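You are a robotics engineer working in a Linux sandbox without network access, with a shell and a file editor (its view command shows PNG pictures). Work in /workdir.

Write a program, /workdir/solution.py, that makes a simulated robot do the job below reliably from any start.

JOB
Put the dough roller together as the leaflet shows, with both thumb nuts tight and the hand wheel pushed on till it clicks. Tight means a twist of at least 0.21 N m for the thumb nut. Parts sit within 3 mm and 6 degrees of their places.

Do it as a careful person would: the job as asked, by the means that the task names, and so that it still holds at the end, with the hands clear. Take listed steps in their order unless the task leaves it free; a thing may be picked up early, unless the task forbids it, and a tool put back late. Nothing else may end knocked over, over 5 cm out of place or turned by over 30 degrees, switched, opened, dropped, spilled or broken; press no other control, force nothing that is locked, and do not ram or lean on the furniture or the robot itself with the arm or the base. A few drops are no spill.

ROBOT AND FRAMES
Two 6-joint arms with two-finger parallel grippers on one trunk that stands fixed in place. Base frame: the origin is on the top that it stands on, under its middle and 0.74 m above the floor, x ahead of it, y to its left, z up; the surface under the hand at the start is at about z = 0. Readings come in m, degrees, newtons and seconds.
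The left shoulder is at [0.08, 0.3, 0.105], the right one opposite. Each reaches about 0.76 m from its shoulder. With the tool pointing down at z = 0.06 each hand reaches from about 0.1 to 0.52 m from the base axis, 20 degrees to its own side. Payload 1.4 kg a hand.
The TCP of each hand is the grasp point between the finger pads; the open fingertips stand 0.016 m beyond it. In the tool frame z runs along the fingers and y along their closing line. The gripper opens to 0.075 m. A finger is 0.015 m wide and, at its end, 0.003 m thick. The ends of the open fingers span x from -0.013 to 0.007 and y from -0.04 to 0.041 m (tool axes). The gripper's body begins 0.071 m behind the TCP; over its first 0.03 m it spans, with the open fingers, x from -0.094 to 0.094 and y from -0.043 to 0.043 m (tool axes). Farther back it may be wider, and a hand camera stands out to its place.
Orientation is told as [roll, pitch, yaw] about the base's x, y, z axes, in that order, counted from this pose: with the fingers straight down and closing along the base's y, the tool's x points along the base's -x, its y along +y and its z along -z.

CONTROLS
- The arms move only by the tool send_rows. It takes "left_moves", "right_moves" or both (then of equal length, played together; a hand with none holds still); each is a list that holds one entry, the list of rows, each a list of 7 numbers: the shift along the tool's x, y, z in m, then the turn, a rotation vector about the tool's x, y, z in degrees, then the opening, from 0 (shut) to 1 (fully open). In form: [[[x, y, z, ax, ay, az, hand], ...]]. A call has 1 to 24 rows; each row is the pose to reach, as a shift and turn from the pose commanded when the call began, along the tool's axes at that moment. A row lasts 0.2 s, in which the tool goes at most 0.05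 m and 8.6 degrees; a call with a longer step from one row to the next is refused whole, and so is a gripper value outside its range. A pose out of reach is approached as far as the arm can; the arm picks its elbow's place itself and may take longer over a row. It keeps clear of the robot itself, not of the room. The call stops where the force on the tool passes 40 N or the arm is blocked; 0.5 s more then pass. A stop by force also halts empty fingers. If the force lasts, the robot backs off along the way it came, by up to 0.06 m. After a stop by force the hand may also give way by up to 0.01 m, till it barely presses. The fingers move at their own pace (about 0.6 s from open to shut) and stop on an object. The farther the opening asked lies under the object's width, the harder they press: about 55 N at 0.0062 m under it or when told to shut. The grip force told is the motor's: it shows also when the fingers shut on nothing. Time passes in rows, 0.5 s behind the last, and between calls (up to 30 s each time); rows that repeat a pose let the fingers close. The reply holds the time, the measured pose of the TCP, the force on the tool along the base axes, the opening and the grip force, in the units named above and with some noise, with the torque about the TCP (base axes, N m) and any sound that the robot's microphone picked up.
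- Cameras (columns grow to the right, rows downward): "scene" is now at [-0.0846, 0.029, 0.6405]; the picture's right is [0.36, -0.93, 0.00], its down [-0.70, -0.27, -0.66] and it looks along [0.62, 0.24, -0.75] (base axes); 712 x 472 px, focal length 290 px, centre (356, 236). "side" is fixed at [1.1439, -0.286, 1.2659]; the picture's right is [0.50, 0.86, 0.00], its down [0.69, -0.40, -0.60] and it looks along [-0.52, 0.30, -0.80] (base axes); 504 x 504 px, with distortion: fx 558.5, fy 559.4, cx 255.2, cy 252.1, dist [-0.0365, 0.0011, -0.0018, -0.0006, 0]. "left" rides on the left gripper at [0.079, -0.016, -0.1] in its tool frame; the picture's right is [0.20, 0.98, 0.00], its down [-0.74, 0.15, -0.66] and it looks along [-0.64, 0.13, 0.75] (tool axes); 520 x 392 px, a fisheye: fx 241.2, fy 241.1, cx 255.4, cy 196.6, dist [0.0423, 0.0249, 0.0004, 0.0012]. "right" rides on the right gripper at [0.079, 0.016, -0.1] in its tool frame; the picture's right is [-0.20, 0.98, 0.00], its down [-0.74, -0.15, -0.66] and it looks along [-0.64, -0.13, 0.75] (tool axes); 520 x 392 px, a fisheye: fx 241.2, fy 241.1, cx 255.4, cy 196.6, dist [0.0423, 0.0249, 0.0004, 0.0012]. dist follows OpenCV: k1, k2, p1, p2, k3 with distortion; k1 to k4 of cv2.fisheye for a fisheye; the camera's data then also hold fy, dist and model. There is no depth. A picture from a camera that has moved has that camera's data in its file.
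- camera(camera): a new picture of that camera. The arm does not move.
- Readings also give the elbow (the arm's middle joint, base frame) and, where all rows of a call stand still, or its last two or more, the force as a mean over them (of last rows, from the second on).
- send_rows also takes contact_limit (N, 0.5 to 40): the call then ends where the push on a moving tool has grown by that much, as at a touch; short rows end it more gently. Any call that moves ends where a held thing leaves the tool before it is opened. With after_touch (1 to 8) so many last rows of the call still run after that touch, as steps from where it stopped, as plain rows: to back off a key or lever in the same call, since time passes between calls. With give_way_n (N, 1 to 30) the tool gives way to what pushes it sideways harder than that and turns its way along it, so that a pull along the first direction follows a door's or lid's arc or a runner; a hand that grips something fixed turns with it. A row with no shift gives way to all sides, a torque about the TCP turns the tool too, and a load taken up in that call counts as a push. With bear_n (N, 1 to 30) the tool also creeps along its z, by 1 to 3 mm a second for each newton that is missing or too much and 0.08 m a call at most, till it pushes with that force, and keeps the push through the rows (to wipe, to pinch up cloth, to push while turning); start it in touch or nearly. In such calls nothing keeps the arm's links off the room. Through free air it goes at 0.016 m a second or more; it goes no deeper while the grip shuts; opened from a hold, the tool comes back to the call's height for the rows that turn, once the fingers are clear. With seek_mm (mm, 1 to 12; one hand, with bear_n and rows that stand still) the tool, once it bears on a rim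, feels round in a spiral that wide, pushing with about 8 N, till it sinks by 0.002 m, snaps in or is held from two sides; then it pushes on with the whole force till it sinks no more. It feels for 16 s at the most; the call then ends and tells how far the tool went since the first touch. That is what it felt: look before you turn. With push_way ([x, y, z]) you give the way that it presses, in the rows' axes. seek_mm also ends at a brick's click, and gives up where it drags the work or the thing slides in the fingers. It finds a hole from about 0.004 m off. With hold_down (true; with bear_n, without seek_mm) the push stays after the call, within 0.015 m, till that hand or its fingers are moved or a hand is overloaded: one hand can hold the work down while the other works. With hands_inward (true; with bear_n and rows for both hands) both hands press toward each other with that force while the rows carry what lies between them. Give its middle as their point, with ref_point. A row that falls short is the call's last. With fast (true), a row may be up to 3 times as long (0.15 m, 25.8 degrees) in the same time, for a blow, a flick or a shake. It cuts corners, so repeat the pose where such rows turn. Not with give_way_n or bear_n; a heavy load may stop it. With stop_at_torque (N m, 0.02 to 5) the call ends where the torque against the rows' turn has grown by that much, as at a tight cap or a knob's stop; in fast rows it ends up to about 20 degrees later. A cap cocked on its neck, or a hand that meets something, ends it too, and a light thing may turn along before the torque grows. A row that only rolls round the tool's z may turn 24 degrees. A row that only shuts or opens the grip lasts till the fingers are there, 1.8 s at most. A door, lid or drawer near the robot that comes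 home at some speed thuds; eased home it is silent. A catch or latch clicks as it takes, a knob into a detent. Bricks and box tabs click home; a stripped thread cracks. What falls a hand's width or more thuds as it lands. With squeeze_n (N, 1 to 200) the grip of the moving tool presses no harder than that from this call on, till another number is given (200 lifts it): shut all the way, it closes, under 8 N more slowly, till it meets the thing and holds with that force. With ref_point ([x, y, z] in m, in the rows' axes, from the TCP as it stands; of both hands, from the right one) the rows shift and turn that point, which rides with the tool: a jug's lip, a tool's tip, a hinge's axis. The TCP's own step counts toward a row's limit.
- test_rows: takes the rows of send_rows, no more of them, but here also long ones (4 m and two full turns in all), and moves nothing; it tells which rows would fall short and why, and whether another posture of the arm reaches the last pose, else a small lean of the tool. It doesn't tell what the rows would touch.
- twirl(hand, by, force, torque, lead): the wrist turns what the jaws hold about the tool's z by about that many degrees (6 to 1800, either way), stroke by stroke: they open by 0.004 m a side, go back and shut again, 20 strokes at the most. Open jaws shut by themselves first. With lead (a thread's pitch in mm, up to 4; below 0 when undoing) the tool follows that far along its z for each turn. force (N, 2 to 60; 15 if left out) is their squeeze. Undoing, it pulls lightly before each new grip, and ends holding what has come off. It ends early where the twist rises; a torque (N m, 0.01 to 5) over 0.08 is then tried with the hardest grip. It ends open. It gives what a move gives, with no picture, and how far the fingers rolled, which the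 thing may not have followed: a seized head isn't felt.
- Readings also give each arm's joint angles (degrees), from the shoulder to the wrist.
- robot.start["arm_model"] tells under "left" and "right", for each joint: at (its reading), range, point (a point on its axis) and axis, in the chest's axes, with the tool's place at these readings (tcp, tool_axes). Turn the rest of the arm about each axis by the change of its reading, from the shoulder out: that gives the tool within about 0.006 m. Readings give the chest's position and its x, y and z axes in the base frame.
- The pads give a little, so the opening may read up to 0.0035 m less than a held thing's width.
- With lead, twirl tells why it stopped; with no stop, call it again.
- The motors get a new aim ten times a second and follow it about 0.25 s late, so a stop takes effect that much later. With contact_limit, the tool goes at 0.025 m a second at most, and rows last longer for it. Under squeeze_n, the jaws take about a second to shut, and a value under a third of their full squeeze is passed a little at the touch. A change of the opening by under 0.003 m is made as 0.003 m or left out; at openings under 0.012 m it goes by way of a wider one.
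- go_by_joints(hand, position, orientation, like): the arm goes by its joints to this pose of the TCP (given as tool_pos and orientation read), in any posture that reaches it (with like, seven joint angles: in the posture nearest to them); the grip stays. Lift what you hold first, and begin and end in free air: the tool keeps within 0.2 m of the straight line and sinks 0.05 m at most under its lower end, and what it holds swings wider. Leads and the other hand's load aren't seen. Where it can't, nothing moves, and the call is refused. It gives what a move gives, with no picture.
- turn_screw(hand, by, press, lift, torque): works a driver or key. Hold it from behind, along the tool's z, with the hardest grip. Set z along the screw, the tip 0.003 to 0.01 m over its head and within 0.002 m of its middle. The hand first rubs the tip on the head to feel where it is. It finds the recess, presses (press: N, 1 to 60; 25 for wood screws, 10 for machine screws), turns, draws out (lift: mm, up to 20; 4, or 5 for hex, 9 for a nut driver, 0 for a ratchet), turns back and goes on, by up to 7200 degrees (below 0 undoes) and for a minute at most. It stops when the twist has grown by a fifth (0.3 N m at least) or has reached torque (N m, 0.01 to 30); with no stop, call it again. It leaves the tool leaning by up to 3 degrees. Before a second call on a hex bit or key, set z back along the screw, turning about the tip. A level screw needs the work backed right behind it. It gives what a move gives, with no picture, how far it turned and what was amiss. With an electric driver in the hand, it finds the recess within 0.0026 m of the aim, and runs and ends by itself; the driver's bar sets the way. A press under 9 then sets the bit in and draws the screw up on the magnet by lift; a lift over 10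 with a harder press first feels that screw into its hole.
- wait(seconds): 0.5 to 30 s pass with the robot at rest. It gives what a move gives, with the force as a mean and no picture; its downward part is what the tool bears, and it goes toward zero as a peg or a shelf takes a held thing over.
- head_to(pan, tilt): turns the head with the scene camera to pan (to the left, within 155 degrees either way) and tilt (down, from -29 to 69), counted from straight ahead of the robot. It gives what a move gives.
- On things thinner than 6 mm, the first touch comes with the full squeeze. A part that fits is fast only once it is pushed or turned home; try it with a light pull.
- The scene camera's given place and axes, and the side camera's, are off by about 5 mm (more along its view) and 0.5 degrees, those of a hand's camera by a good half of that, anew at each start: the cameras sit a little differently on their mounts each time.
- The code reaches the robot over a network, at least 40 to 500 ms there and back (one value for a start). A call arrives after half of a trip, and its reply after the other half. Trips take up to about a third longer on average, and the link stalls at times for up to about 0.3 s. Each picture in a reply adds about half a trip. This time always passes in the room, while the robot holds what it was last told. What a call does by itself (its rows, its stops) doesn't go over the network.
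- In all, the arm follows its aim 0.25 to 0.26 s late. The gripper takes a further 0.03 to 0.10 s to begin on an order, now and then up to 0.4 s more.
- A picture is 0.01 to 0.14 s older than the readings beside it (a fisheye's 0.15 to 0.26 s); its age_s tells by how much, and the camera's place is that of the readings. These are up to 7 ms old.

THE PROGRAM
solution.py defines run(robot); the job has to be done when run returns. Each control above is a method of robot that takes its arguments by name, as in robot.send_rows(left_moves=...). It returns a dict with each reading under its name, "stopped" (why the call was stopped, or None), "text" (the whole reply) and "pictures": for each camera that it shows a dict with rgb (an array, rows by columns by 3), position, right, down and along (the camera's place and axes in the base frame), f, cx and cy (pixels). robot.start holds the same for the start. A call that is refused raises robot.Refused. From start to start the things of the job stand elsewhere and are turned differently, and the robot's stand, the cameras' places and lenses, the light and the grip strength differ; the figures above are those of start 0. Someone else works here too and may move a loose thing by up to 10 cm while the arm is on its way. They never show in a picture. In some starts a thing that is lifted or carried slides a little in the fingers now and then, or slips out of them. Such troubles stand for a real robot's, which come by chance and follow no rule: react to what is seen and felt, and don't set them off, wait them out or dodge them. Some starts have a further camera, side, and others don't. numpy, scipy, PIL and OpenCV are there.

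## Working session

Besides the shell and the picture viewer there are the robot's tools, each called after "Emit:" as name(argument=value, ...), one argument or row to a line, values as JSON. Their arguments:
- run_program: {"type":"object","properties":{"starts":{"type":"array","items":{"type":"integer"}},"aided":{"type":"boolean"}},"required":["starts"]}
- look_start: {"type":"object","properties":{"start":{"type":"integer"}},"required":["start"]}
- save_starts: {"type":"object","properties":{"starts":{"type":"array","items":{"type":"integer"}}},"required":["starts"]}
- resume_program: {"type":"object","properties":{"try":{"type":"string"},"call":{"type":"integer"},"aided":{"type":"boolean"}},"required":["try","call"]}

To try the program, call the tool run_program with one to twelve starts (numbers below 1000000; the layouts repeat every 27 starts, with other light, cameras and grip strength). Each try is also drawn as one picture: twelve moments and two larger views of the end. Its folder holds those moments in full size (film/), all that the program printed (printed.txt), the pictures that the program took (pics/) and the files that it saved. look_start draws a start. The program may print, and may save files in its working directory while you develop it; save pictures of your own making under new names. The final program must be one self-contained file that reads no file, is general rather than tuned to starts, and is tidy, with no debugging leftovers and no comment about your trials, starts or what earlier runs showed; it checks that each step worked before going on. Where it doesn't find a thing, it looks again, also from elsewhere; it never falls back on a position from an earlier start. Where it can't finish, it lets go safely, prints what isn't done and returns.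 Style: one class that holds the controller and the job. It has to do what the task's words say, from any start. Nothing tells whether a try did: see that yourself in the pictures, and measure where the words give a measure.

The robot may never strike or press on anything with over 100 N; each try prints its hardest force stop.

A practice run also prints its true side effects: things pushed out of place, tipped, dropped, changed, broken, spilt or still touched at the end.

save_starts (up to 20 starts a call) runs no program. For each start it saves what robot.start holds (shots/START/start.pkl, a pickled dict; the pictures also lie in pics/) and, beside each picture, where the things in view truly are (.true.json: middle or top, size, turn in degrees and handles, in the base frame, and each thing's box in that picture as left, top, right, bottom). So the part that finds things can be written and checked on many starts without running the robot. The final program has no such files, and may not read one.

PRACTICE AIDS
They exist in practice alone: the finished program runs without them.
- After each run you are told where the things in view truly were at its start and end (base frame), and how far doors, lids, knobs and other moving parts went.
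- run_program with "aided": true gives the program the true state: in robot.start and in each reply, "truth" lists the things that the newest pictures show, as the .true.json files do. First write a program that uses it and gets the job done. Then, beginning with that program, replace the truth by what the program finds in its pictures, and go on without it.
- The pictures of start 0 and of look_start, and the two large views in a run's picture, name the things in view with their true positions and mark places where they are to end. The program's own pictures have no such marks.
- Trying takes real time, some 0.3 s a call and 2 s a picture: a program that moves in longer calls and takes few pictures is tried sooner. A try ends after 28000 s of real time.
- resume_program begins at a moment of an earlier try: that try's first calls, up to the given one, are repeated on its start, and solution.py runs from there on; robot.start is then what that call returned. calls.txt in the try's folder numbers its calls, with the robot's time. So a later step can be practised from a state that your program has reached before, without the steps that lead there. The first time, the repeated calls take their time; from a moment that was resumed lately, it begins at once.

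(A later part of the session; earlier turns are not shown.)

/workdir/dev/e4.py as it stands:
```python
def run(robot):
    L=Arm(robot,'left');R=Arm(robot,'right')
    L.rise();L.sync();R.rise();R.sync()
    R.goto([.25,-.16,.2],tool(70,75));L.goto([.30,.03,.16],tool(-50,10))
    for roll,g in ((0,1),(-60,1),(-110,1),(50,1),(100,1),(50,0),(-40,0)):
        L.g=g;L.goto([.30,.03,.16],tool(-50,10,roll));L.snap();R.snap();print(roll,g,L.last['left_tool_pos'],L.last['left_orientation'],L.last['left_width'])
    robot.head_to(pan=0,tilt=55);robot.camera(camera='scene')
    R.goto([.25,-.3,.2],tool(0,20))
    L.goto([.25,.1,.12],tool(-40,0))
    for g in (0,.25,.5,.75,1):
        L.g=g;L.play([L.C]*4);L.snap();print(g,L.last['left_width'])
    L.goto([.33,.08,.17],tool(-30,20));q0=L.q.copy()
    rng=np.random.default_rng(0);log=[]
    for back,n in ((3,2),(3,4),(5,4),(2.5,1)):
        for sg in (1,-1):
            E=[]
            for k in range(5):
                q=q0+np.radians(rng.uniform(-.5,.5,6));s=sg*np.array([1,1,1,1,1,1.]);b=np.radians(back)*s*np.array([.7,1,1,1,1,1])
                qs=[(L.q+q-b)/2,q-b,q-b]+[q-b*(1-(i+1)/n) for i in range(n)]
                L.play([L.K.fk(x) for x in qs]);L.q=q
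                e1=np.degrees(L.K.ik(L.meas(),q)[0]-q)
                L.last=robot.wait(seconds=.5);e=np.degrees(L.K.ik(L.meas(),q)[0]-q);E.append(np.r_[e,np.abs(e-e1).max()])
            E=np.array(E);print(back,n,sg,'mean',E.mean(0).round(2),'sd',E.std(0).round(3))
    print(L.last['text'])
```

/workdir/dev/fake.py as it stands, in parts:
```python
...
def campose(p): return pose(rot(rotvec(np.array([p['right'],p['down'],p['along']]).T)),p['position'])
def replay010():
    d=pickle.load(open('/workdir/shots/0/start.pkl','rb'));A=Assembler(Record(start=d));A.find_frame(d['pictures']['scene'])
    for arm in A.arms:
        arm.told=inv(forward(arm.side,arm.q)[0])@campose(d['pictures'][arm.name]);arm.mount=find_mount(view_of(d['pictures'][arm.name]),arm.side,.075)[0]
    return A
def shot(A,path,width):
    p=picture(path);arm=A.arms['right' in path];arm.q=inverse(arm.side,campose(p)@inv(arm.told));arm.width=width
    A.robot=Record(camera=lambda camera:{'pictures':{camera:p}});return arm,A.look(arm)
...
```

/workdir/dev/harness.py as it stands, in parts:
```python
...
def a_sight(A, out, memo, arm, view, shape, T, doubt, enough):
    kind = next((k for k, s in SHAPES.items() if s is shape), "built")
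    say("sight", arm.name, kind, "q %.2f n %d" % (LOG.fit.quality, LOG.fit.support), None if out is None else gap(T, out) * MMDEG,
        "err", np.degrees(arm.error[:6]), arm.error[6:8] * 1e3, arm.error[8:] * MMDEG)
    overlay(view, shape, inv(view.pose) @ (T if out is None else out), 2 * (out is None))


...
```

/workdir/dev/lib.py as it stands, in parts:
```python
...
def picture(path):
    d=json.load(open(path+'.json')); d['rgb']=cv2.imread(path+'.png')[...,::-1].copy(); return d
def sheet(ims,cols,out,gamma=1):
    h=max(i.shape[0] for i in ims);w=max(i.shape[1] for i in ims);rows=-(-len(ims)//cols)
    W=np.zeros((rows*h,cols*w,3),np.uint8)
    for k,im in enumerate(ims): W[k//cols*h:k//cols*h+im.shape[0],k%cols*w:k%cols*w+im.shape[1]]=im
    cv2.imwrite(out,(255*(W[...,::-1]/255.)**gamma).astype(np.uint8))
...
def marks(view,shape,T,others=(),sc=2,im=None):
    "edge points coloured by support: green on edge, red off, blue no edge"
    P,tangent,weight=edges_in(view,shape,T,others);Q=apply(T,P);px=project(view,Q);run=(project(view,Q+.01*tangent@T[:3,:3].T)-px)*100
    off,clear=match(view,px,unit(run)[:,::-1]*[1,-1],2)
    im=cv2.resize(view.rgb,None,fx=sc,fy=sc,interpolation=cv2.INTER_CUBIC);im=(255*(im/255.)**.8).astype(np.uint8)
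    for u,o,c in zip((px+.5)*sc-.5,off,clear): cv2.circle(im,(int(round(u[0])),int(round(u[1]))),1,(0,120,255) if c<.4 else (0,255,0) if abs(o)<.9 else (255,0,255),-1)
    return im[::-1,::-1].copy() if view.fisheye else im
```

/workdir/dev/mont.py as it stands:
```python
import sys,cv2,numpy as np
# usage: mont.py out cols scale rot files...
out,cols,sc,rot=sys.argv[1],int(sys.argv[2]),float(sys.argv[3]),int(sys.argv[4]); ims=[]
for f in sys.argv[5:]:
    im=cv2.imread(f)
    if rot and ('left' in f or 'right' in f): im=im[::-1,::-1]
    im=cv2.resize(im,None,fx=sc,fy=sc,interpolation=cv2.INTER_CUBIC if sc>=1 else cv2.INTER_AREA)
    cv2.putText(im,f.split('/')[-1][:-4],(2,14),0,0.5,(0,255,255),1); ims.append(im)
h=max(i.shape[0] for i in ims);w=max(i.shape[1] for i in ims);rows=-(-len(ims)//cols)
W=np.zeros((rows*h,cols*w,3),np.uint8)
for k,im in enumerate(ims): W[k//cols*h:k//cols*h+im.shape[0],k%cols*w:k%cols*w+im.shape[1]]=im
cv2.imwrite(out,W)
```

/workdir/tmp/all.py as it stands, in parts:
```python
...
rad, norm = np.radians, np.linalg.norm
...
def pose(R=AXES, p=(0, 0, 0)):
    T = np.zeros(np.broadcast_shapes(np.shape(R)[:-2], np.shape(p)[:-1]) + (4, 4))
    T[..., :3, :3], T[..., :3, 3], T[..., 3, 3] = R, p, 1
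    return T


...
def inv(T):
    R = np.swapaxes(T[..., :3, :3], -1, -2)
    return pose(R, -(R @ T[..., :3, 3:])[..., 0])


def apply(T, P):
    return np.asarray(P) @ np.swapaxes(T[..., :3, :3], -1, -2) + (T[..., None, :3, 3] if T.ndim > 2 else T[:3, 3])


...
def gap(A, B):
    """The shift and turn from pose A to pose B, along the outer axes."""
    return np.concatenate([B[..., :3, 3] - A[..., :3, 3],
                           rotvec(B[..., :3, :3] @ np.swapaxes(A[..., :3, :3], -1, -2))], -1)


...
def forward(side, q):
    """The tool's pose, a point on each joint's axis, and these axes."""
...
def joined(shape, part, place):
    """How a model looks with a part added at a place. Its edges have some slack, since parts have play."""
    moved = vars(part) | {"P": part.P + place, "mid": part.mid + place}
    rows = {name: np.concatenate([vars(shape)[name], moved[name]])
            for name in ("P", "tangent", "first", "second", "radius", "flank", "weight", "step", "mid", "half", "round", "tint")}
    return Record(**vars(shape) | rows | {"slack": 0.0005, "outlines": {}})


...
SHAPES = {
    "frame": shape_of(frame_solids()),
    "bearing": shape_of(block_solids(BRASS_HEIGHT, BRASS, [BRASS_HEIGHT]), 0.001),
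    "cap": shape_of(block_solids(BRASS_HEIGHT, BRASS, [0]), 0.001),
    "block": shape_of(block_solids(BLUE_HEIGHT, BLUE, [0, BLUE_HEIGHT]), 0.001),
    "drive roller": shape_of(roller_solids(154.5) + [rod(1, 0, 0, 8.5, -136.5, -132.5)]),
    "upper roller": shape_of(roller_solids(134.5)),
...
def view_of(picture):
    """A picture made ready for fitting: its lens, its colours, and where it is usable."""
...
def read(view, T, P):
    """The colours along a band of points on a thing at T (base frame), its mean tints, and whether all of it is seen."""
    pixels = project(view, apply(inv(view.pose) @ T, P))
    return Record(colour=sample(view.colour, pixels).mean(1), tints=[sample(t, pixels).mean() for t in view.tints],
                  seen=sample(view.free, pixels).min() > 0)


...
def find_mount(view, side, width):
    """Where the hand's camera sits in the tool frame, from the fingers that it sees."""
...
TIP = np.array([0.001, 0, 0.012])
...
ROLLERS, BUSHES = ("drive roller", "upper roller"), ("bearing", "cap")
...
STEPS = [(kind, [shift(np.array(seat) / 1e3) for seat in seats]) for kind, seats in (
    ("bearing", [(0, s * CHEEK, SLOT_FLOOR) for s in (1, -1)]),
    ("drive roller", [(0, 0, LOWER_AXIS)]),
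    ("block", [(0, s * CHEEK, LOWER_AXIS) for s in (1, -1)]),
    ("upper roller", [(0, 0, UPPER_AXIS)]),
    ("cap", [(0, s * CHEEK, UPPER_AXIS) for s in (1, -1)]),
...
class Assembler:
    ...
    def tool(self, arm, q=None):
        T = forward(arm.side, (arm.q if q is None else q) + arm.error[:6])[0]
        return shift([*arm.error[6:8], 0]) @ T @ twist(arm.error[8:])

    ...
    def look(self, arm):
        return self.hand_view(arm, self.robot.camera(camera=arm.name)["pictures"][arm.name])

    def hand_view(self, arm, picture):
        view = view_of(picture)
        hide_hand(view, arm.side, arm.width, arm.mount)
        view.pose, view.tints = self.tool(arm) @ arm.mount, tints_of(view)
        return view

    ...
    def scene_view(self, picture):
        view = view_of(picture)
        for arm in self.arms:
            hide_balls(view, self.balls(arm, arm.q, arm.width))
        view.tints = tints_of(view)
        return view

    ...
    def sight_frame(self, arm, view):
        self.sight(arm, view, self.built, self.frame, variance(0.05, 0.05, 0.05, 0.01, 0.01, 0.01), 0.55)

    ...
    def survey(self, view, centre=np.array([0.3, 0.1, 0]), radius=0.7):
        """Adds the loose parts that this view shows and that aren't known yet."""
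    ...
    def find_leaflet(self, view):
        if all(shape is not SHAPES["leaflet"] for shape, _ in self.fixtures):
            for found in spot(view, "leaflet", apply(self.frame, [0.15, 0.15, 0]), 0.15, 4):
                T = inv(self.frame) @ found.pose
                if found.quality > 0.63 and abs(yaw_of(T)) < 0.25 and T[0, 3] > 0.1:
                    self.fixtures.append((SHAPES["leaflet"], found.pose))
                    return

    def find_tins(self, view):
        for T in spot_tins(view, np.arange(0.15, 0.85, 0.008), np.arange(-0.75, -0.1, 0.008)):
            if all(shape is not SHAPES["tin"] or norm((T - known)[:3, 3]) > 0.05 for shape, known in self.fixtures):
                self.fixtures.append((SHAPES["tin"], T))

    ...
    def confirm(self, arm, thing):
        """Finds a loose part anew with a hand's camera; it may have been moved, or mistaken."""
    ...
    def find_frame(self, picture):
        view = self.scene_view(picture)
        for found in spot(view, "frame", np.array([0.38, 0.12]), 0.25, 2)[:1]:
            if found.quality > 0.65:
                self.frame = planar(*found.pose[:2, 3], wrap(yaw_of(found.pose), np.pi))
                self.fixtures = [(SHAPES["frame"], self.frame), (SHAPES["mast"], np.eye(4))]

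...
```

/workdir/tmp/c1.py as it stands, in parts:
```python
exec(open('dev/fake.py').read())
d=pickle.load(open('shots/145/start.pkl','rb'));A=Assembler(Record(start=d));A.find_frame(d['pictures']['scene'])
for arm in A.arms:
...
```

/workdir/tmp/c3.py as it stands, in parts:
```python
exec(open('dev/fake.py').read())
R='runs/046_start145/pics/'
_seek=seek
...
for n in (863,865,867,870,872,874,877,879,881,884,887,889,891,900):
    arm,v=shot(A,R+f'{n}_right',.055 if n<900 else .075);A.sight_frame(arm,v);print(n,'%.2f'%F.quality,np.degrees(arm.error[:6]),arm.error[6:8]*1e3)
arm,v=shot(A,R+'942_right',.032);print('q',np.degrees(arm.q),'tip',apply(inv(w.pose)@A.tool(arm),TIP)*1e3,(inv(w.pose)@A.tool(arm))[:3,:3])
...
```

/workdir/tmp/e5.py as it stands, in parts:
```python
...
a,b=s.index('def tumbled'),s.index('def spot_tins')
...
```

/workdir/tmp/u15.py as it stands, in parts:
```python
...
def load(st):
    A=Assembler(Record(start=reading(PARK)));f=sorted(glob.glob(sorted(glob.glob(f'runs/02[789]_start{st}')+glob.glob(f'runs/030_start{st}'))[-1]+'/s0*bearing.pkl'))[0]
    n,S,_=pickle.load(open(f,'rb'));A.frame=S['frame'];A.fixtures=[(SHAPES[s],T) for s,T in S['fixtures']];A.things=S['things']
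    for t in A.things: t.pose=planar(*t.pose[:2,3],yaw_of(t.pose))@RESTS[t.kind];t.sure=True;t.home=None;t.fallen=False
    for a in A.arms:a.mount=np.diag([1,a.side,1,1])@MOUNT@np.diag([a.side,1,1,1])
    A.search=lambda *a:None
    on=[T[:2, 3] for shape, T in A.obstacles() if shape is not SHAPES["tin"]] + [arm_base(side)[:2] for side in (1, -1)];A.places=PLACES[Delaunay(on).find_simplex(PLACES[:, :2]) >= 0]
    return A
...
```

View /workdir/tmp/m.png

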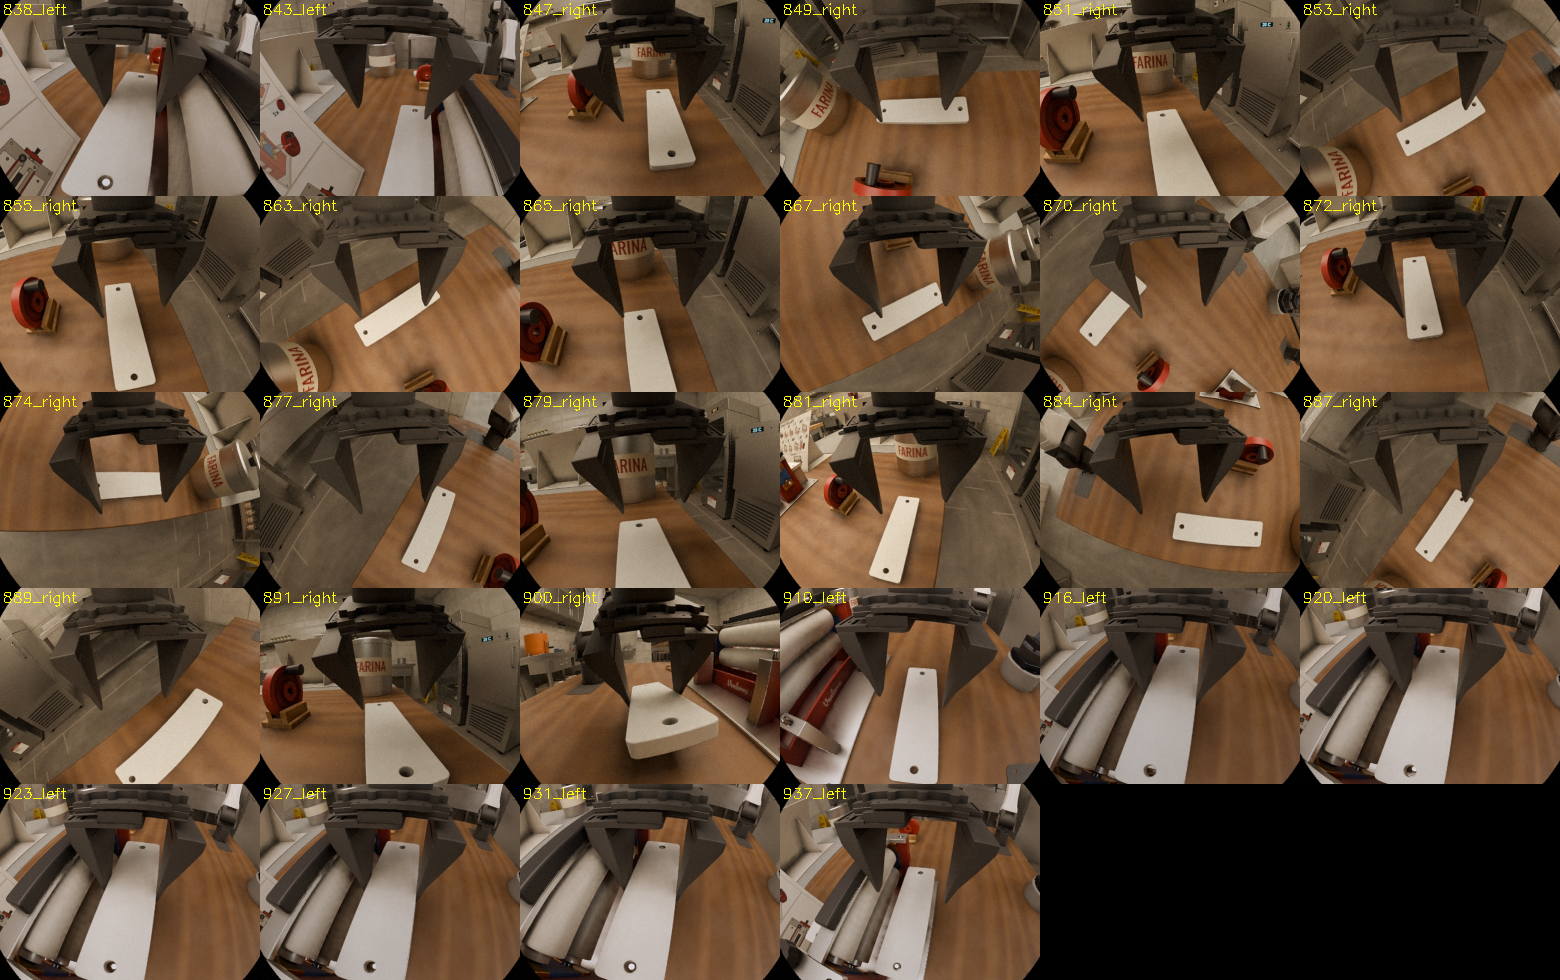

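```bash
cd /workdir/runs/046_start145/pics; python3 /workdir/dev/mont.py /workdir/tmp/m.png 6 0.5 1 $(ls *right.png | sort -n | awk -F_ '$1+0<850')
```

```text
(no output)
```

View /workdir/tmp/m.png

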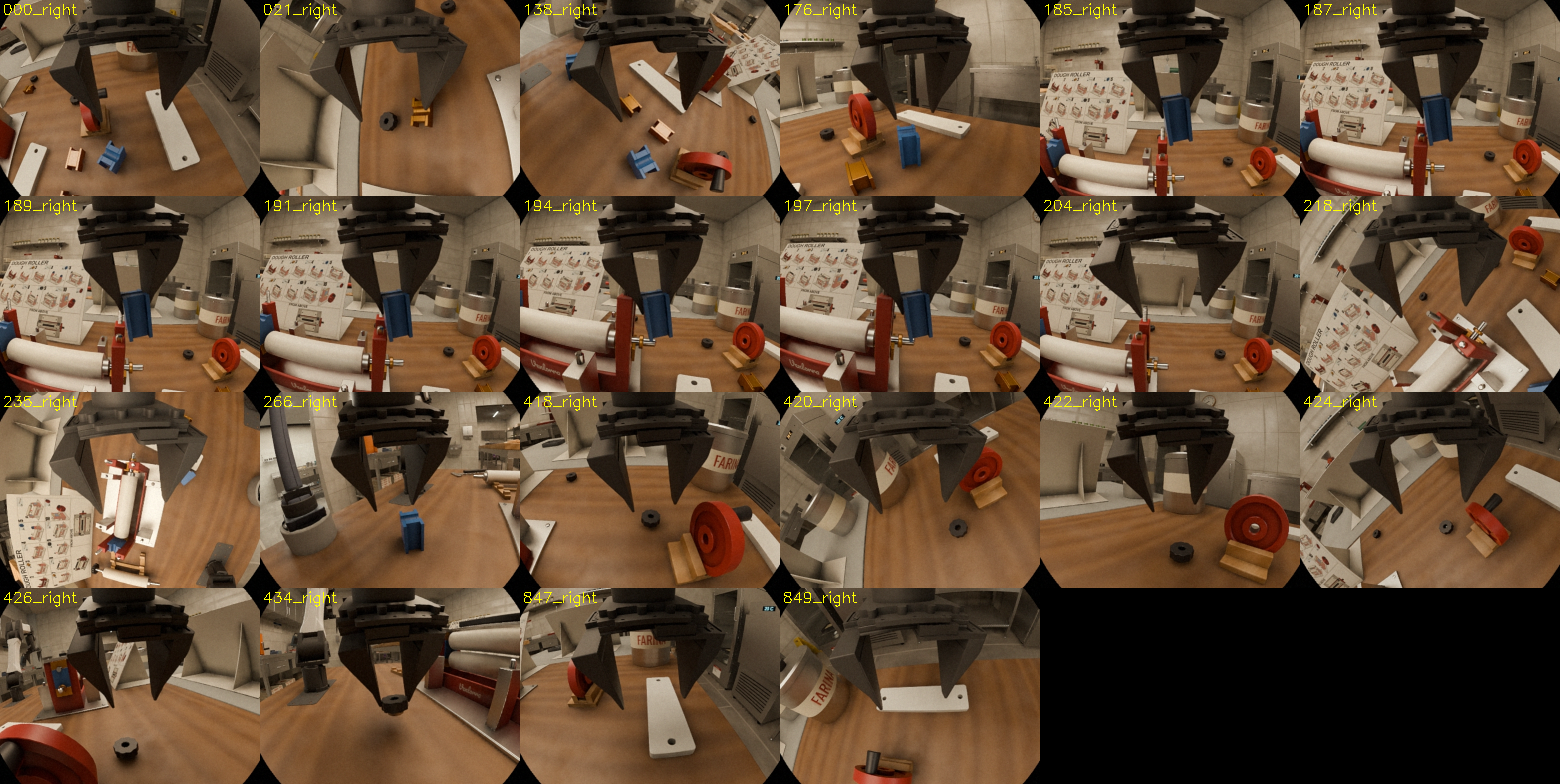

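```bash
cd /workdir; cat > tmp/c4.py <<'EOF'
exec(open('dev/fake.py').read())
R='runs/046_start145/pics/';ims=[]
_seek=seek
def seek(*a,**k):
    global F;F=_seek(*a,**k);F.view,F.shape=a[:2];return F
def rep(tag,arm):
    print(tag,'q %.2f n %d'%(F.quality,F.support),np.degrees(arm.error[:6]).round(2),(arm.error[6:8]*1e3).round(1),'sd',np.degrees(np.sqrt(np.diag(arm.doubt))[:6]).round(2))
    ims.append(marks(F.view,F.shape,F.pose,sc=1))
d=pickle.load(open('shots/145/start.pkl','rb'));A=Assembler(Record(start=d));A.find_frame(d['pictures']['scene'])
for arm in A.arms:
    arm.told=inv(forward(arm.side,arm.q)[0])@campose(d['pictures'][arm.name]);arm.mount=find_mount(view_of(d['pictures'][arm.name]),arm.side,.075)
    print('mount',gap(arm.told,arm.mount)*[1e3,1e3,1e3,57,57,57])
    A.sight_frame(arm,A.hand_view(arm,d['pictures'][arm.name]));rep(0,arm)
A.arms[0].q=rad([145,45,25,80,0,0]);A.arms[1].q=rad([-130,20,62,80,0,0])
for p in ('013_scene','015_scene'):
    v=A.scene_view(picture(R+p));A.find_leaflet(v);A.find_tins(v);A.survey(v)
for t in A.things: print(t.kind,t.pose[:3,3],t.sure)
def near(arm,kinds): return min((t for t in A.things if t.kind in kinds),key=lambda t:norm((t.pose-A.tool(arm))[:2,3]))
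arm,v=shot(A,R+'021_right',.075);print(A.confirm(arm,near(arm,BUSHES)));rep(21,arm)
for kind,seats in STEPS[:2]:
    for s in seats: A.built=joined(A.built,SHAPES[kind],s[:3,3])
A.things=[t for t in A.things if t.kind!='drive roller']
arm,v=shot(A,R+'138_right',.075);print(A.confirm(arm,near(arm,['block'])));rep(138,arm)
arm,v=shot(A,R+'176_right',.041);print(A.confirm(arm,near(arm,['block'])));rep(176,arm)
for n in (185,187,189,191,194,197,204,218,235):
    arm,v=shot(A,R+f'{n}_right',.025 if n<200 else .075);A.sight_frame(arm,v);rep(n,arm)
sheet(ims[1:13],3,'tmp/m.png')
EOF
python3 tmp/c4.py
```

```text
mount [-0.921   0.6682  1.9528 -0.2126  0.0328  0.122 ]
0 q 0.80 n 1270 [ 1.25  0.61 -0.63  2.2  -3.13  0.61] [7.2 5.1] sd [0.87 0.72 0.78 0.48 0.36 0.91]
mount [-0.3417  0.0635 -4.2369 -0.2753  0.0715  0.0373]
0 q 0.83 n 188 [ 1.2  -0.66 -0.23 -0.97  0.14 -1.44] [-2.3  0.9] sd [0.85 0.8  1.02 1.03 0.74 1.01]
drive roller [0.3901 0.3683 0.034 ] True
wheel [ 0.4674 -0.2184  0.052 ] True
plate [ 0.3265 -0.0506  0.    ] True
plate [ 0.4336 -0.3669  0.    ] True
block [ 0.1434 -0.1637  0.    ] False
block [ 0.3761 -0.2465  0.    ] False
bearing [0.6297 0.0493 0.    ] False
cap [ 0.3058 -0.157   0.    ] False
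bearing [0.1751 0.052  0.    ] False
cap [ 0.3859 -0.1728  0.    ] False
nut [0.692  0.0556 0.    ] True
nut [ 0.5408 -0.1575  0.    ] True
upper roller [0.3708 0.4485 0.034 ] True
bridge [0.251  0.6428 0.    ] True
True
21 q 0.86 n 133 [ 0.28  0.01 -0.07 -1.36  0.9  -2.66] [-1.3  2.9] sd [0.64 0.55 1.01 0.84 0.56 0.74]
True
138 q 0.99 n 167 [ 0.31  0.02 -0.18 -1.21  0.82 -2.67] [-1.1  2.6] sd [0.63 0.49 0.71 0.65 0.48 0.72]
True
176 q 0.91 n 299 [ 0.32  0.05 -0.23 -1.18  0.85 -2.65] [-1.2  2.3] sd [0.62 0.48 0.63 0.57 0.45 0.69]
185 q 0.74 n 866 [ 0.48  0.28 -0.44 -1.04  0.4  -2.71] [-2.5  3.7] sd [0.46 0.4  0.59 0.44 0.32 0.47]
187 q 0.72 n 909 [ 0.29  0.28 -0.44 -0.95  0.43 -2.89] [-2.6  4.6] sd [0.45 0.39 0.58 0.43 0.31 0.46]
189 q 0.77 n 865 [ 0.29  0.29 -0.46 -0.94  0.44 -2.89] [-2.6  4.5] sd [0.45 0.39 0.58 0.43 0.31 0.46]
191 q 0.75 n 918 [ 0.26  0.28 -0.45 -0.94  0.44 -2.9 ] [-2.6  4.7] sd [0.45 0.39 0.58 0.43 0.31 0.46]
194 q 0.72 n 941 [ 0.13  0.15 -0.25 -0.95  0.32 -3.03] [-2.6  5. ] sd [0.44 0.38 0.56 0.41 0.29 0.45]
197 q 0.75 n 941 [ 0.1   0.17 -0.28 -0.95  0.34 -3.05] [-2.8  5. ] sd [0.43 0.38 0.55 0.41 0.29 0.45]
204 q 0.77 n 802 [ 0.12  0.16 -0.25 -0.97  0.34 -3.03] [-2.9  5.3] sd [0.43 0.38 0.55 0.41 0.28 0.45]
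218 q 0.78 n 999 [-0.06  0.13 -0.23 -1.09  0.3  -3.28] [-4.2  6. ] sd [0.35 0.37 0.54 0.34 0.24 0.34]
235 q 0.79 n 1187 [ 0.02  0.05 -0.08 -1.13  0.17 -3.25] [-4.2  5.9] sd [0.3  0.36 0.52 0.31 0.21 0.28]
```

View /workdir/tmp/m.png

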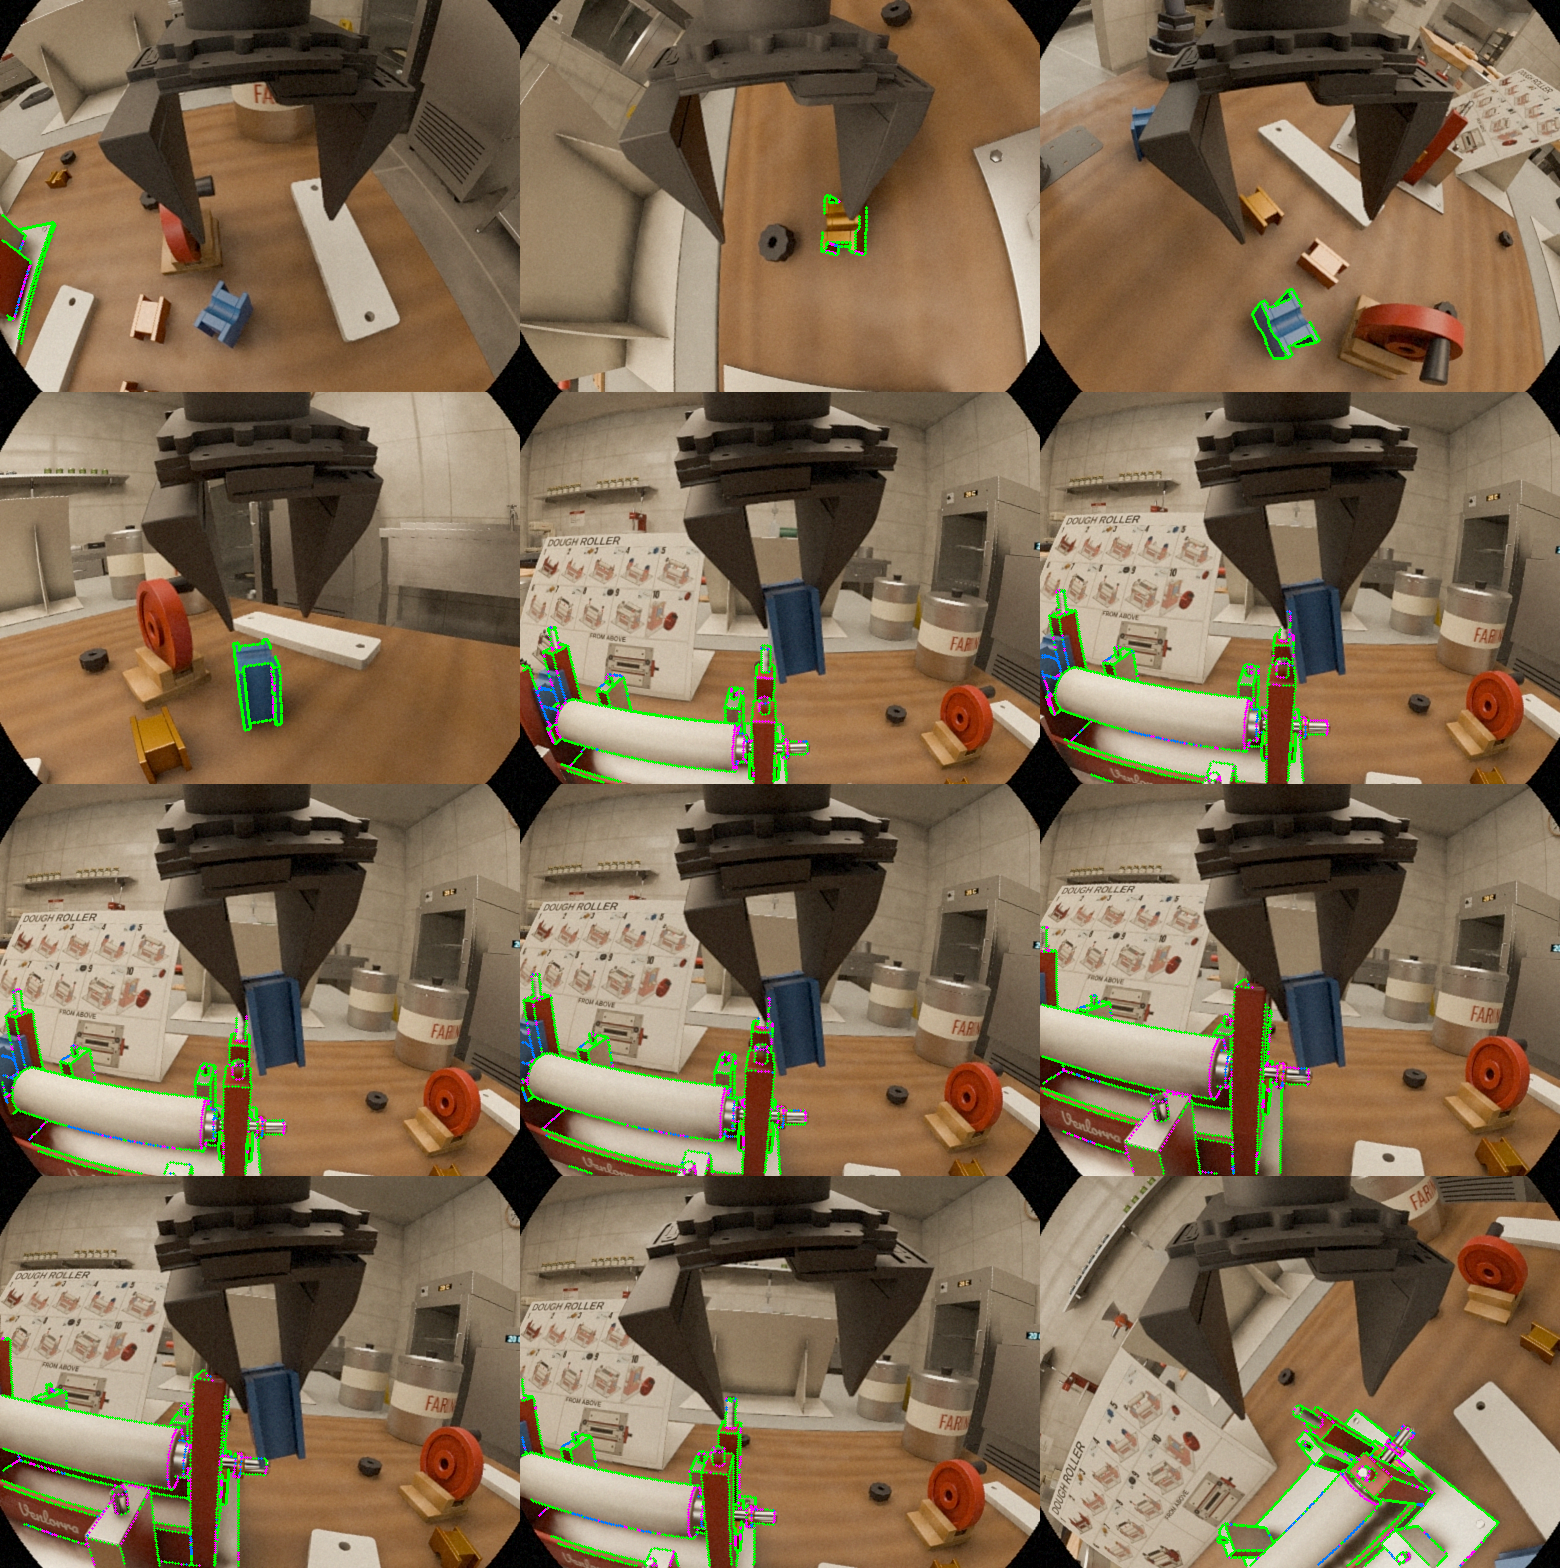

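```bash
cd /workdir; sed -e "s#^d=pickle.load(open('shots/145/start.pkl','rb'));#d=pickle.load(open('shots/145/start.pkl','rb'));print([np.abs(d['pictures'][c]['rgb']*1.-picture(R+'000_'+c)['rgb']).mean() for c in ('left','right','scene')]);d['pictures']={c:picture(R+'000_'+c) for c in ('left','right','scene')};#" -e 's/ims\[1:13\],3/ims[1:7],3/' tmp/c4.py > tmp/c5.py; python3 tmp/c5.py | grep -v "True$\|False$"
```

```text
[np.float64(0.0), np.float64(0.0), np.float64(0.0)]
mount [-0.921   0.6682  1.9528 -0.2126  0.0328  0.122 ]
0 q 0.80 n 1270 [ 1.25  0.61 -0.63  2.2  -3.13  0.61] [7.2 5.1] sd [0.87 0.72 0.78 0.48 0.36 0.91]
mount [-0.3417  0.0635 -4.2369 -0.2753  0.0715  0.0373]
0 q 0.83 n 188 [ 1.2  -0.66 -0.23 -0.97  0.14 -1.44] [-2.3  0.9] sd [0.85 0.8  1.02 1.03 0.74 1.01]
21 q 0.86 n 133 [ 0.28  0.01 -0.07 -1.36  0.9  -2.66] [-1.3  2.9] sd [0.64 0.55 1.01 0.84 0.56 0.74]
138 q 0.99 n 167 [ 0.31  0.02 -0.18 -1.21  0.82 -2.67] [-1.1  2.6] sd [0.63 0.49 0.71 0.65 0.48 0.72]
176 q 0.91 n 299 [ 0.32  0.05 -0.23 -1.18  0.85 -2.65] [-1.2  2.3] sd [0.62 0.48 0.63 0.57 0.45 0.69]
185 q 0.74 n 866 [ 0.48  0.28 -0.44 -1.04  0.4  -2.71] [-2.5  3.7] sd [0.46 0.4  0.59 0.44 0.32 0.47]
187 q 0.72 n 909 [ 0.29  0.28 -0.44 -0.95  0.43 -2.89] [-2.6  4.6] sd [0.45 0.39 0.58 0.43 0.31 0.46]
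189 q 0.77 n 865 [ 0.29  0.29 -0.46 -0.94  0.44 -2.89] [-2.6  4.5] sd [0.45 0.39 0.58 0.43 0.31 0.46]
191 q 0.75 n 918 [ 0.26  0.28 -0.45 -0.94  0.44 -2.9 ] [-2.6  4.7] sd [0.45 0.39 0.58 0.43 0.31 0.46]
194 q 0.72 n 941 [ 0.13  0.15 -0.25 -0.95  0.32 -3.03] [-2.6  5. ] sd [0.44 0.38 0.56 0.41 0.29 0.45]
197 q 0.75 n 941 [ 0.1   0.17 -0.28 -0.95  0.34 -3.05] [-2.8  5. ] sd [0.43 0.38 0.55 0.41 0.29 0.45]
204 q 0.77 n 802 [ 0.12  0.16 -0.25 -0.97  0.34 -3.03] [-2.9  5.3] sd [0.43 0.38 0.55 0.41 0.28 0.45]
218 q 0.78 n 999 [-0.06  0.13 -0.23 -1.09  0.3  -3.28] [-4.2  6. ] sd [0.35 0.37 0.54 0.34 0.24 0.34]
235 q 0.79 n 1187 [ 0.02  0.05 -0.08 -1.13  0.17 -3.25] [-4.2  5.9] sd [0.3  0.36 0.52 0.31 0.21 0.28]
```

```bash
cd /workdir; python3 - <<'EOF' > tmp/c6.py
s=open('tmp/c4.py').read()
s=s.replace("    ims.append(","    T=inv(F.pose)@inv(arm.mount);print('     tip',(apply(T,TIP)*1e3).round(1),'y',T[:3,1].round(3),'z',T[:3,2].round(3),'q',np.degrees(arm.q).round(1))\n    ims.append(")
print(s)
EOF
python3 tmp/c6.py | grep -v "True$\|False$"; sed -n 1,30p runs/046_start145/calls.txt | tr '\n' ';'
```

```text
mount [-0.921   0.6682  1.9528 -0.2126  0.0328  0.122 ]
0 q 0.80 n 1270 [ 1.25  0.61 -0.63  2.2  -3.13  0.61] [7.2 5.1] sd [0.87 0.72 0.78 0.48 0.36 0.91]
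     tip [-100.   150.1  109.8] y [ 0.035  0.997 -0.076] z [-0.034 -0.074 -0.997] q [ -0.8   3.7 101.8  73.8  -1.1  -1.1]
mount [-0.3417  0.0635 -4.2369 -0.2753  0.0715  0.0373]
0 q 0.83 n 188 [ 1.2  -0.66 -0.23 -0.97  0.14 -1.44] [-2.3  0.9] sd [0.85 0.8  1.02 1.03 0.74 1.01]
     tip [ -38.1 -432.9  114. ] y [0.015 1.    0.027] z [ 0.026  0.026 -0.999] q [ 0.5 25.6 73.8 81.1  1.4  1.1]
21 q 0.86 n 133 [ 0.28  0.01 -0.07 -1.36  0.9  -2.66] [-1.3  2.9] sd [0.64 0.55 1.01 0.84 0.56 0.74]
     tip [-8.7 14.5 59. ] y [-0.299  0.707  0.641] z [-0.388  0.524 -0.758] q [ 27.1  65.5  31.5  43.5   0.7 102.1]
138 q 0.99 n 167 [ 0.31  0.02 -0.18 -1.21  0.82 -2.67] [-1.1  2.6] sd [0.63 0.49 0.71 0.65 0.48 0.72]
     tip [-44.3  19.8  98.1] y [-0.276 -0.916 -0.292] z [ 0.178  0.25  -0.952] q [ 26.6 -11.4 122.   52.9  -2.4 -98.3]
176 q 0.91 n 299 [ 0.32  0.05 -0.23 -1.18  0.85 -2.65] [-1.2  2.3] sd [0.62 0.48 0.63 0.57 0.45 0.69]
     tip [-11.5  -8.3  78.3] y [ 0.01   0.998 -0.07 ] z [ 0.594 -0.062 -0.802] q [ 22.1  -3.7 119.3  47.1 -33.5  53.8]
185 q 0.74 n 866 [ 0.48  0.28 -0.44 -1.04  0.4  -2.71] [-2.5  3.7] sd [0.46 0.4  0.59 0.44 0.32 0.47]
     tip [ -28.1 -128.3  207.8] y [-0.102  0.98  -0.174] z [ 0.627 -0.072 -0.775] q [ 51.4  34.   41.8  80.5 -31.2  35.4]
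187 q 0.72 n 909 [ 0.29  0.28 -0.44 -0.95  0.43 -2.89] [-2.6  4.6] sd [0.45 0.39 0.58 0.43 0.31 0.46]
     tip [ -21.4 -128.4  175.1] y [-0.102  0.972 -0.21 ] z [ 0.627 -0.101 -0.772] q [ 51.5  31.8  53.7  71.5 -32.5  34.6]
189 q 0.77 n 865 [ 0.29  0.29 -0.46 -0.94  0.44 -2.89] [-2.6  4.5] sd [0.45 0.39 0.58 0.43 0.31 0.46]
     tip [ -20.5 -130.8  180.9] y [-0.089  0.974 -0.209] z [ 0.639 -0.105 -0.762] q [ 51.4  31.   54.   71.4 -33.2  34.9]
191 q 0.75 n 918 [ 0.26  0.28 -0.45 -0.94  0.44 -2.9 ] [-2.6  4.7] sd [0.45 0.39 0.58 0.43 0.31 0.46]
     tip [ -19.  -128.9  169.9] y [-0.093  0.97  -0.226] z [ 0.627 -0.12  -0.77 ] q [ 51.6  32.6  53.6  71.5 -33.4  34.9]
194 q 0.72 n 941 [ 0.13  0.15 -0.25 -0.95  0.32 -3.03] [-2.6  5. ] sd [0.44 0.38 0.56 0.41 0.29 0.45]
     tip [ -16.8 -146.3  126.1] y [-0.082  0.965 -0.247] z [ 0.662 -0.133 -0.737] q [ 51.1  25.9  75.3  54.5 -35.2  33. ]
197 q 0.75 n 941 [ 0.1   0.17 -0.28 -0.95  0.34 -3.05] [-2.8  5. ] sd [0.43 0.38 0.55 0.41 0.29 0.45]
     tip [ -17.2 -147.   125.9] y [-0.065  0.965 -0.255] z [ 0.643 -0.155 -0.75 ] q [ 50.9  27.8  71.9  58.2 -35.2  34.5]
204 q 0.77 n 802 [ 0.12  0.16 -0.25 -0.97  0.34 -3.03] [-2.9  5.3] sd [0.43 0.38 0.55 0.41 0.28 0.45]
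     tip [ -19.4 -154.2  178.5] y [-0.076  0.974 -0.216] z [ 0.632 -0.12  -0.765] q [ 49.4  26.8  61.   68.5 -32.7  33.4]
218 q 0.78 n 999 [-0.06  0.13 -0.23 -1.09  0.3  -3.28] [-4.2  6. ] sd [0.35 0.37 0.54 0.34 0.24 0.34]
     tip [  16.2 -127.6  173.2] y [0.314 0.729 0.609] z [ 0.328  0.518 -0.79 ] q [28.7 25.2 70.9 51.7 19.1 60.2]
235 q 0.79 n 1187 [ 0.02  0.05 -0.08 -1.13  0.17 -3.25] [-4.2  5.9] sd [0.3  0.36 0.52 0.31 0.21 0.28]
     tip [-72.  -62.7 255.9] y [0.854 0.292 0.43 ] z [ 0.091  0.731 -0.676] q [ 35.5  15.   77.3  53.9  34.8 108.4]
1 1.8 s go_by_joints;2 4.1 s send_rows;3 5.2 s go_by_joints;4 7.8 s send_rows;5 12.5 s send_rows;6 17.9 s send_rows;7 21.4 s send_rows;8 23.2 s head_to;9 23.3 s camera;10 28.3 s head_to;11 28.4 s camera;12 35.4 s send_rows;13 40.9 s send_rows;14 41.7 s send_rows;15 41.9 s camera;16 47.7 s send_rows;17 52.8 s send_rows;18 58.4 s send_rows;19 63.9 s send_rows;20 65.3 s send_rows;21 65.5 s camera;22 71.2 s send_rows;23 74.3 s send_rows;24 74.4 s camera;25 80.5 s send_rows;26 82.6 s send_rows;27 82.8 s camera;28 85.0 s send_rows;29 86.8 s send_rows;30 88.1 s send_rows;
```

```bash
cd /workdir; cat > tmp/c7.py <<'EOF'
exec(open('dev/fake.py').read())
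import copy
R='runs/046_start145/pics/'
_seek=seek
def seek(*a,**k):
    global F;F=_seek(*a,**k);F.view,F.shape=a[:2];return F
d=pickle.load(open('shots/145/start.pkl','rb'));print(d['right_width'],d['left_width'])
A=Assembler(Record(start=d));A.find_frame(d['pictures']['scene'])
for arm in A.arms: arm.told=inv(forward(arm.side,arm.q)[0])@campose(d['pictures'][arm.name])
arms0=copy.deepcopy(A.arms)
A.arms[0].q=rad([145,45,25,80,0,0]);A.arms[1].q=rad([-130,20,62,80,0,0])
for p in ('013_scene','015_scene'):
    v=A.scene_view(picture(R+p));A.find_leaflet(v);A.find_tins(v);A.survey(v)
things0=A.things;built=A.built
for kind,seats in STEPS[:2]:
    for s in seats: built=joined(built,SHAPES[kind],s[:3,3])
def near(arm,kinds): return min((t for t in A.things if t.kind in kinds),key=lambda t:norm((t.pose-A.tool(arm))[:2,3]))
rng=np.random.default_rng(int(sys.argv[1]))
for k in range(14):
    A.arms,A.things,A.built=copy.deepcopy(arms0),copy.deepcopy(things0),SHAPES['frame'];arm=A.arms[1];out=''
    if k: arm.width+=rng.normal()*1e-4
    def sh(n,w):
        arm,v=shot(A,R+f'{n:03d}_right',w+rng.normal()*2e-4);arm.q=arm.q+rad(.03)*rng.normal(size=6);return A.look(arm)
    def rep():
        global out;out+=' | %.2f %s'%(F.quality,np.degrees(arm.error[[0,3,4,5]]).round(1))
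    arm.mount=find_mount(view_of(d['pictures'][arm.name]),arm.side,arm.width);out+=str((gap(arm.told,arm.mount)[:3]*1e3).round(1))
    A.sight_frame(arm,A.hand_view(arm,d['pictures'][arm.name]));rep()
    sh(21,.075);A.confirm(arm,near(arm,BUSHES));rep();A.built=built
    sh(138,.075);A.confirm(arm,near(arm,['block']));rep()
    sh(176,.041);A.confirm(arm,near(arm,['block']));rep()
    A.sight_frame(arm,sh(185,.025));rep()
    print(out)
EOF
python3 tmp/c7.py 0
```

```text
0.0749 0.0749
[-0.4  0.1 -4.2] | 0.81 [-1.2 -9.7  1.8  4.7] | 0.67 [ -1.3 -11.7   4.5   4.4] | 0.88 [-1.4 -9.4  3.8  4.5] | 0.78 [-1.9 -9.1  3.9  4.1] | 0.19 [-1.9 -9.1  3.9  4.1]
[-0.4  0.  -4.1] | 0.83 [-1.3 -9.7  1.9  4.6] | 0.64 [-1.3 -9.7  1.9  4.6] | 0.89 [-2.3 -8.8  2.7  4.3] | 0.79 [-3.5 -8.8  3.6  2.9] | 0.27 [-3.5 -8.8  3.6  2.9]
[-0.4  0.1 -4.2] | 0.80 [-1.2 -9.7  1.9  4.7] | 0.66 [ -1.3 -11.8   4.5   4.4] | 0.88 [-1.4 -9.3  3.7  4.5] | 0.86 [-1.9 -8.9  4.   4.1] | 0.19 [-1.9 -8.9  4.   4.1]
[-0.4  0.1 -4.2] | 0.84 [ 1.2 -1.   0.1 -1.4] | 0.86 [ 0.3 -1.3  0.8 -2.6] | 0.99 [ 0.3 -1.2  0.8 -2.6] | 0.91 [ 0.3 -1.2  0.8 -2.6] | 0.74 [ 0.5 -1.1  0.4 -2.7]
[-0.5  0.  -4.1] | 0.80 [-1.2 -9.7  1.9  4.7] | 0.68 [ -1.3 -11.6   4.5   4.4] | 0.88 [-1.4 -9.3  3.7  4.5] | 0.78 [-1.9 -9.   3.8  4.2] | 0.22 [-1.9 -9.   3.8  4.2]
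[-0.4  0.1 -4.2] | 0.80 [-1.2 -9.7  1.8  4.7] | 0.59 [-1.2 -9.7  1.8  4.7] | 0.89 [-2.3 -8.9  2.8  4.3] | 0.79 [-3.5 -8.8  3.7  2.9] | 0.26 [-3.5 -8.8  3.7  2.9]
[-0.4  0.1 -4.2] | 0.82 [-1.2 -9.7  1.8  4.7] | 0.66 [ -1.3 -11.8   4.6   4.4] | 0.88 [-1.4 -9.4  3.7  4.5] | 0.80 [-1.9 -9.1  3.9  4.1] | 0.18 [-1.9 -9.1  3.9  4.1]
[-0.5  0.  -4. ] | 0.78 [ -1.2 -10.3   1.9   5. ] | 0.65 [ -1.4 -12.2   4.7   4.7] | 0.88 [-1.5 -9.7  3.8  4.8] | 0.86 [-2.  -9.2  4.1  4.4] | 0.19 [-2.  -9.2  4.1  4.4]
[-0.5  0.  -4.1] | 0.84 [ 1.2 -0.9  0.1 -1.5] | 0.85 [ 0.3 -1.4  0.9 -2.7] | 0.99 [ 0.3 -1.2  0.8 -2.7] | 0.91 [ 0.3 -1.2  0.9 -2.7] | 0.74 [ 0.5 -1.   0.4 -2.7]
[-0.5  0.  -4.1] | 0.83 [ 1.2 -1.   0.1 -1.4] | 0.86 [ 0.3 -1.4  0.9 -2.6] | 0.99 [ 0.3 -1.2  0.8 -2.6] | 0.92 [ 0.3 -1.2  0.8 -2.7] | 0.73 [ 0.5 -1.   0.4 -2.8]
[-0.4  0.1 -4.2] | 0.84 [ 1.2 -1.   0.1 -1.5] | 0.86 [ 0.3 -1.3  0.9 -2.6] | 0.99 [ 0.3 -1.2  0.8 -2.6] | 0.92 [ 0.3 -1.2  0.8 -2.6] | 0.74 [ 0.4 -1.   0.4 -2.7]
[-0.5  0.  -4.1] | 0.83 [ 1.2 -1.   0.1 -1.4] | 0.86 [ 0.3 -1.4  0.9 -2.7] | 0.99 [ 0.3 -1.2  0.8 -2.7] | 0.91 [ 0.3 -1.2  0.9 -2.7] | 0.74 [ 0.5 -1.   0.4 -2.7]
[-0.4  0.1 -4.2] | 0.82 [-1.2 -9.7  1.8  4.7] | 0.59 [-1.2 -9.7  1.8  4.7] | 0.89 [-2.3 -8.8  2.7  4.3] | 0.86 [-3.6 -8.7  3.8  2.8] | 0.27 [-3.6 -8.7  3.8  2.8]
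[-0.3  0.1 -4.2] | 0.84 [ 1.2 -1.   0.1 -1.5] | 0.86 [ 0.3 -1.3  0.9 -2.7] | 0.99 [ 0.3 -1.2  0.8 -2.7] | 0.91 [ 0.3 -1.2  0.9 -2.6] | 0.74 [ 0.5 -1.   0.4 -2.7]
```

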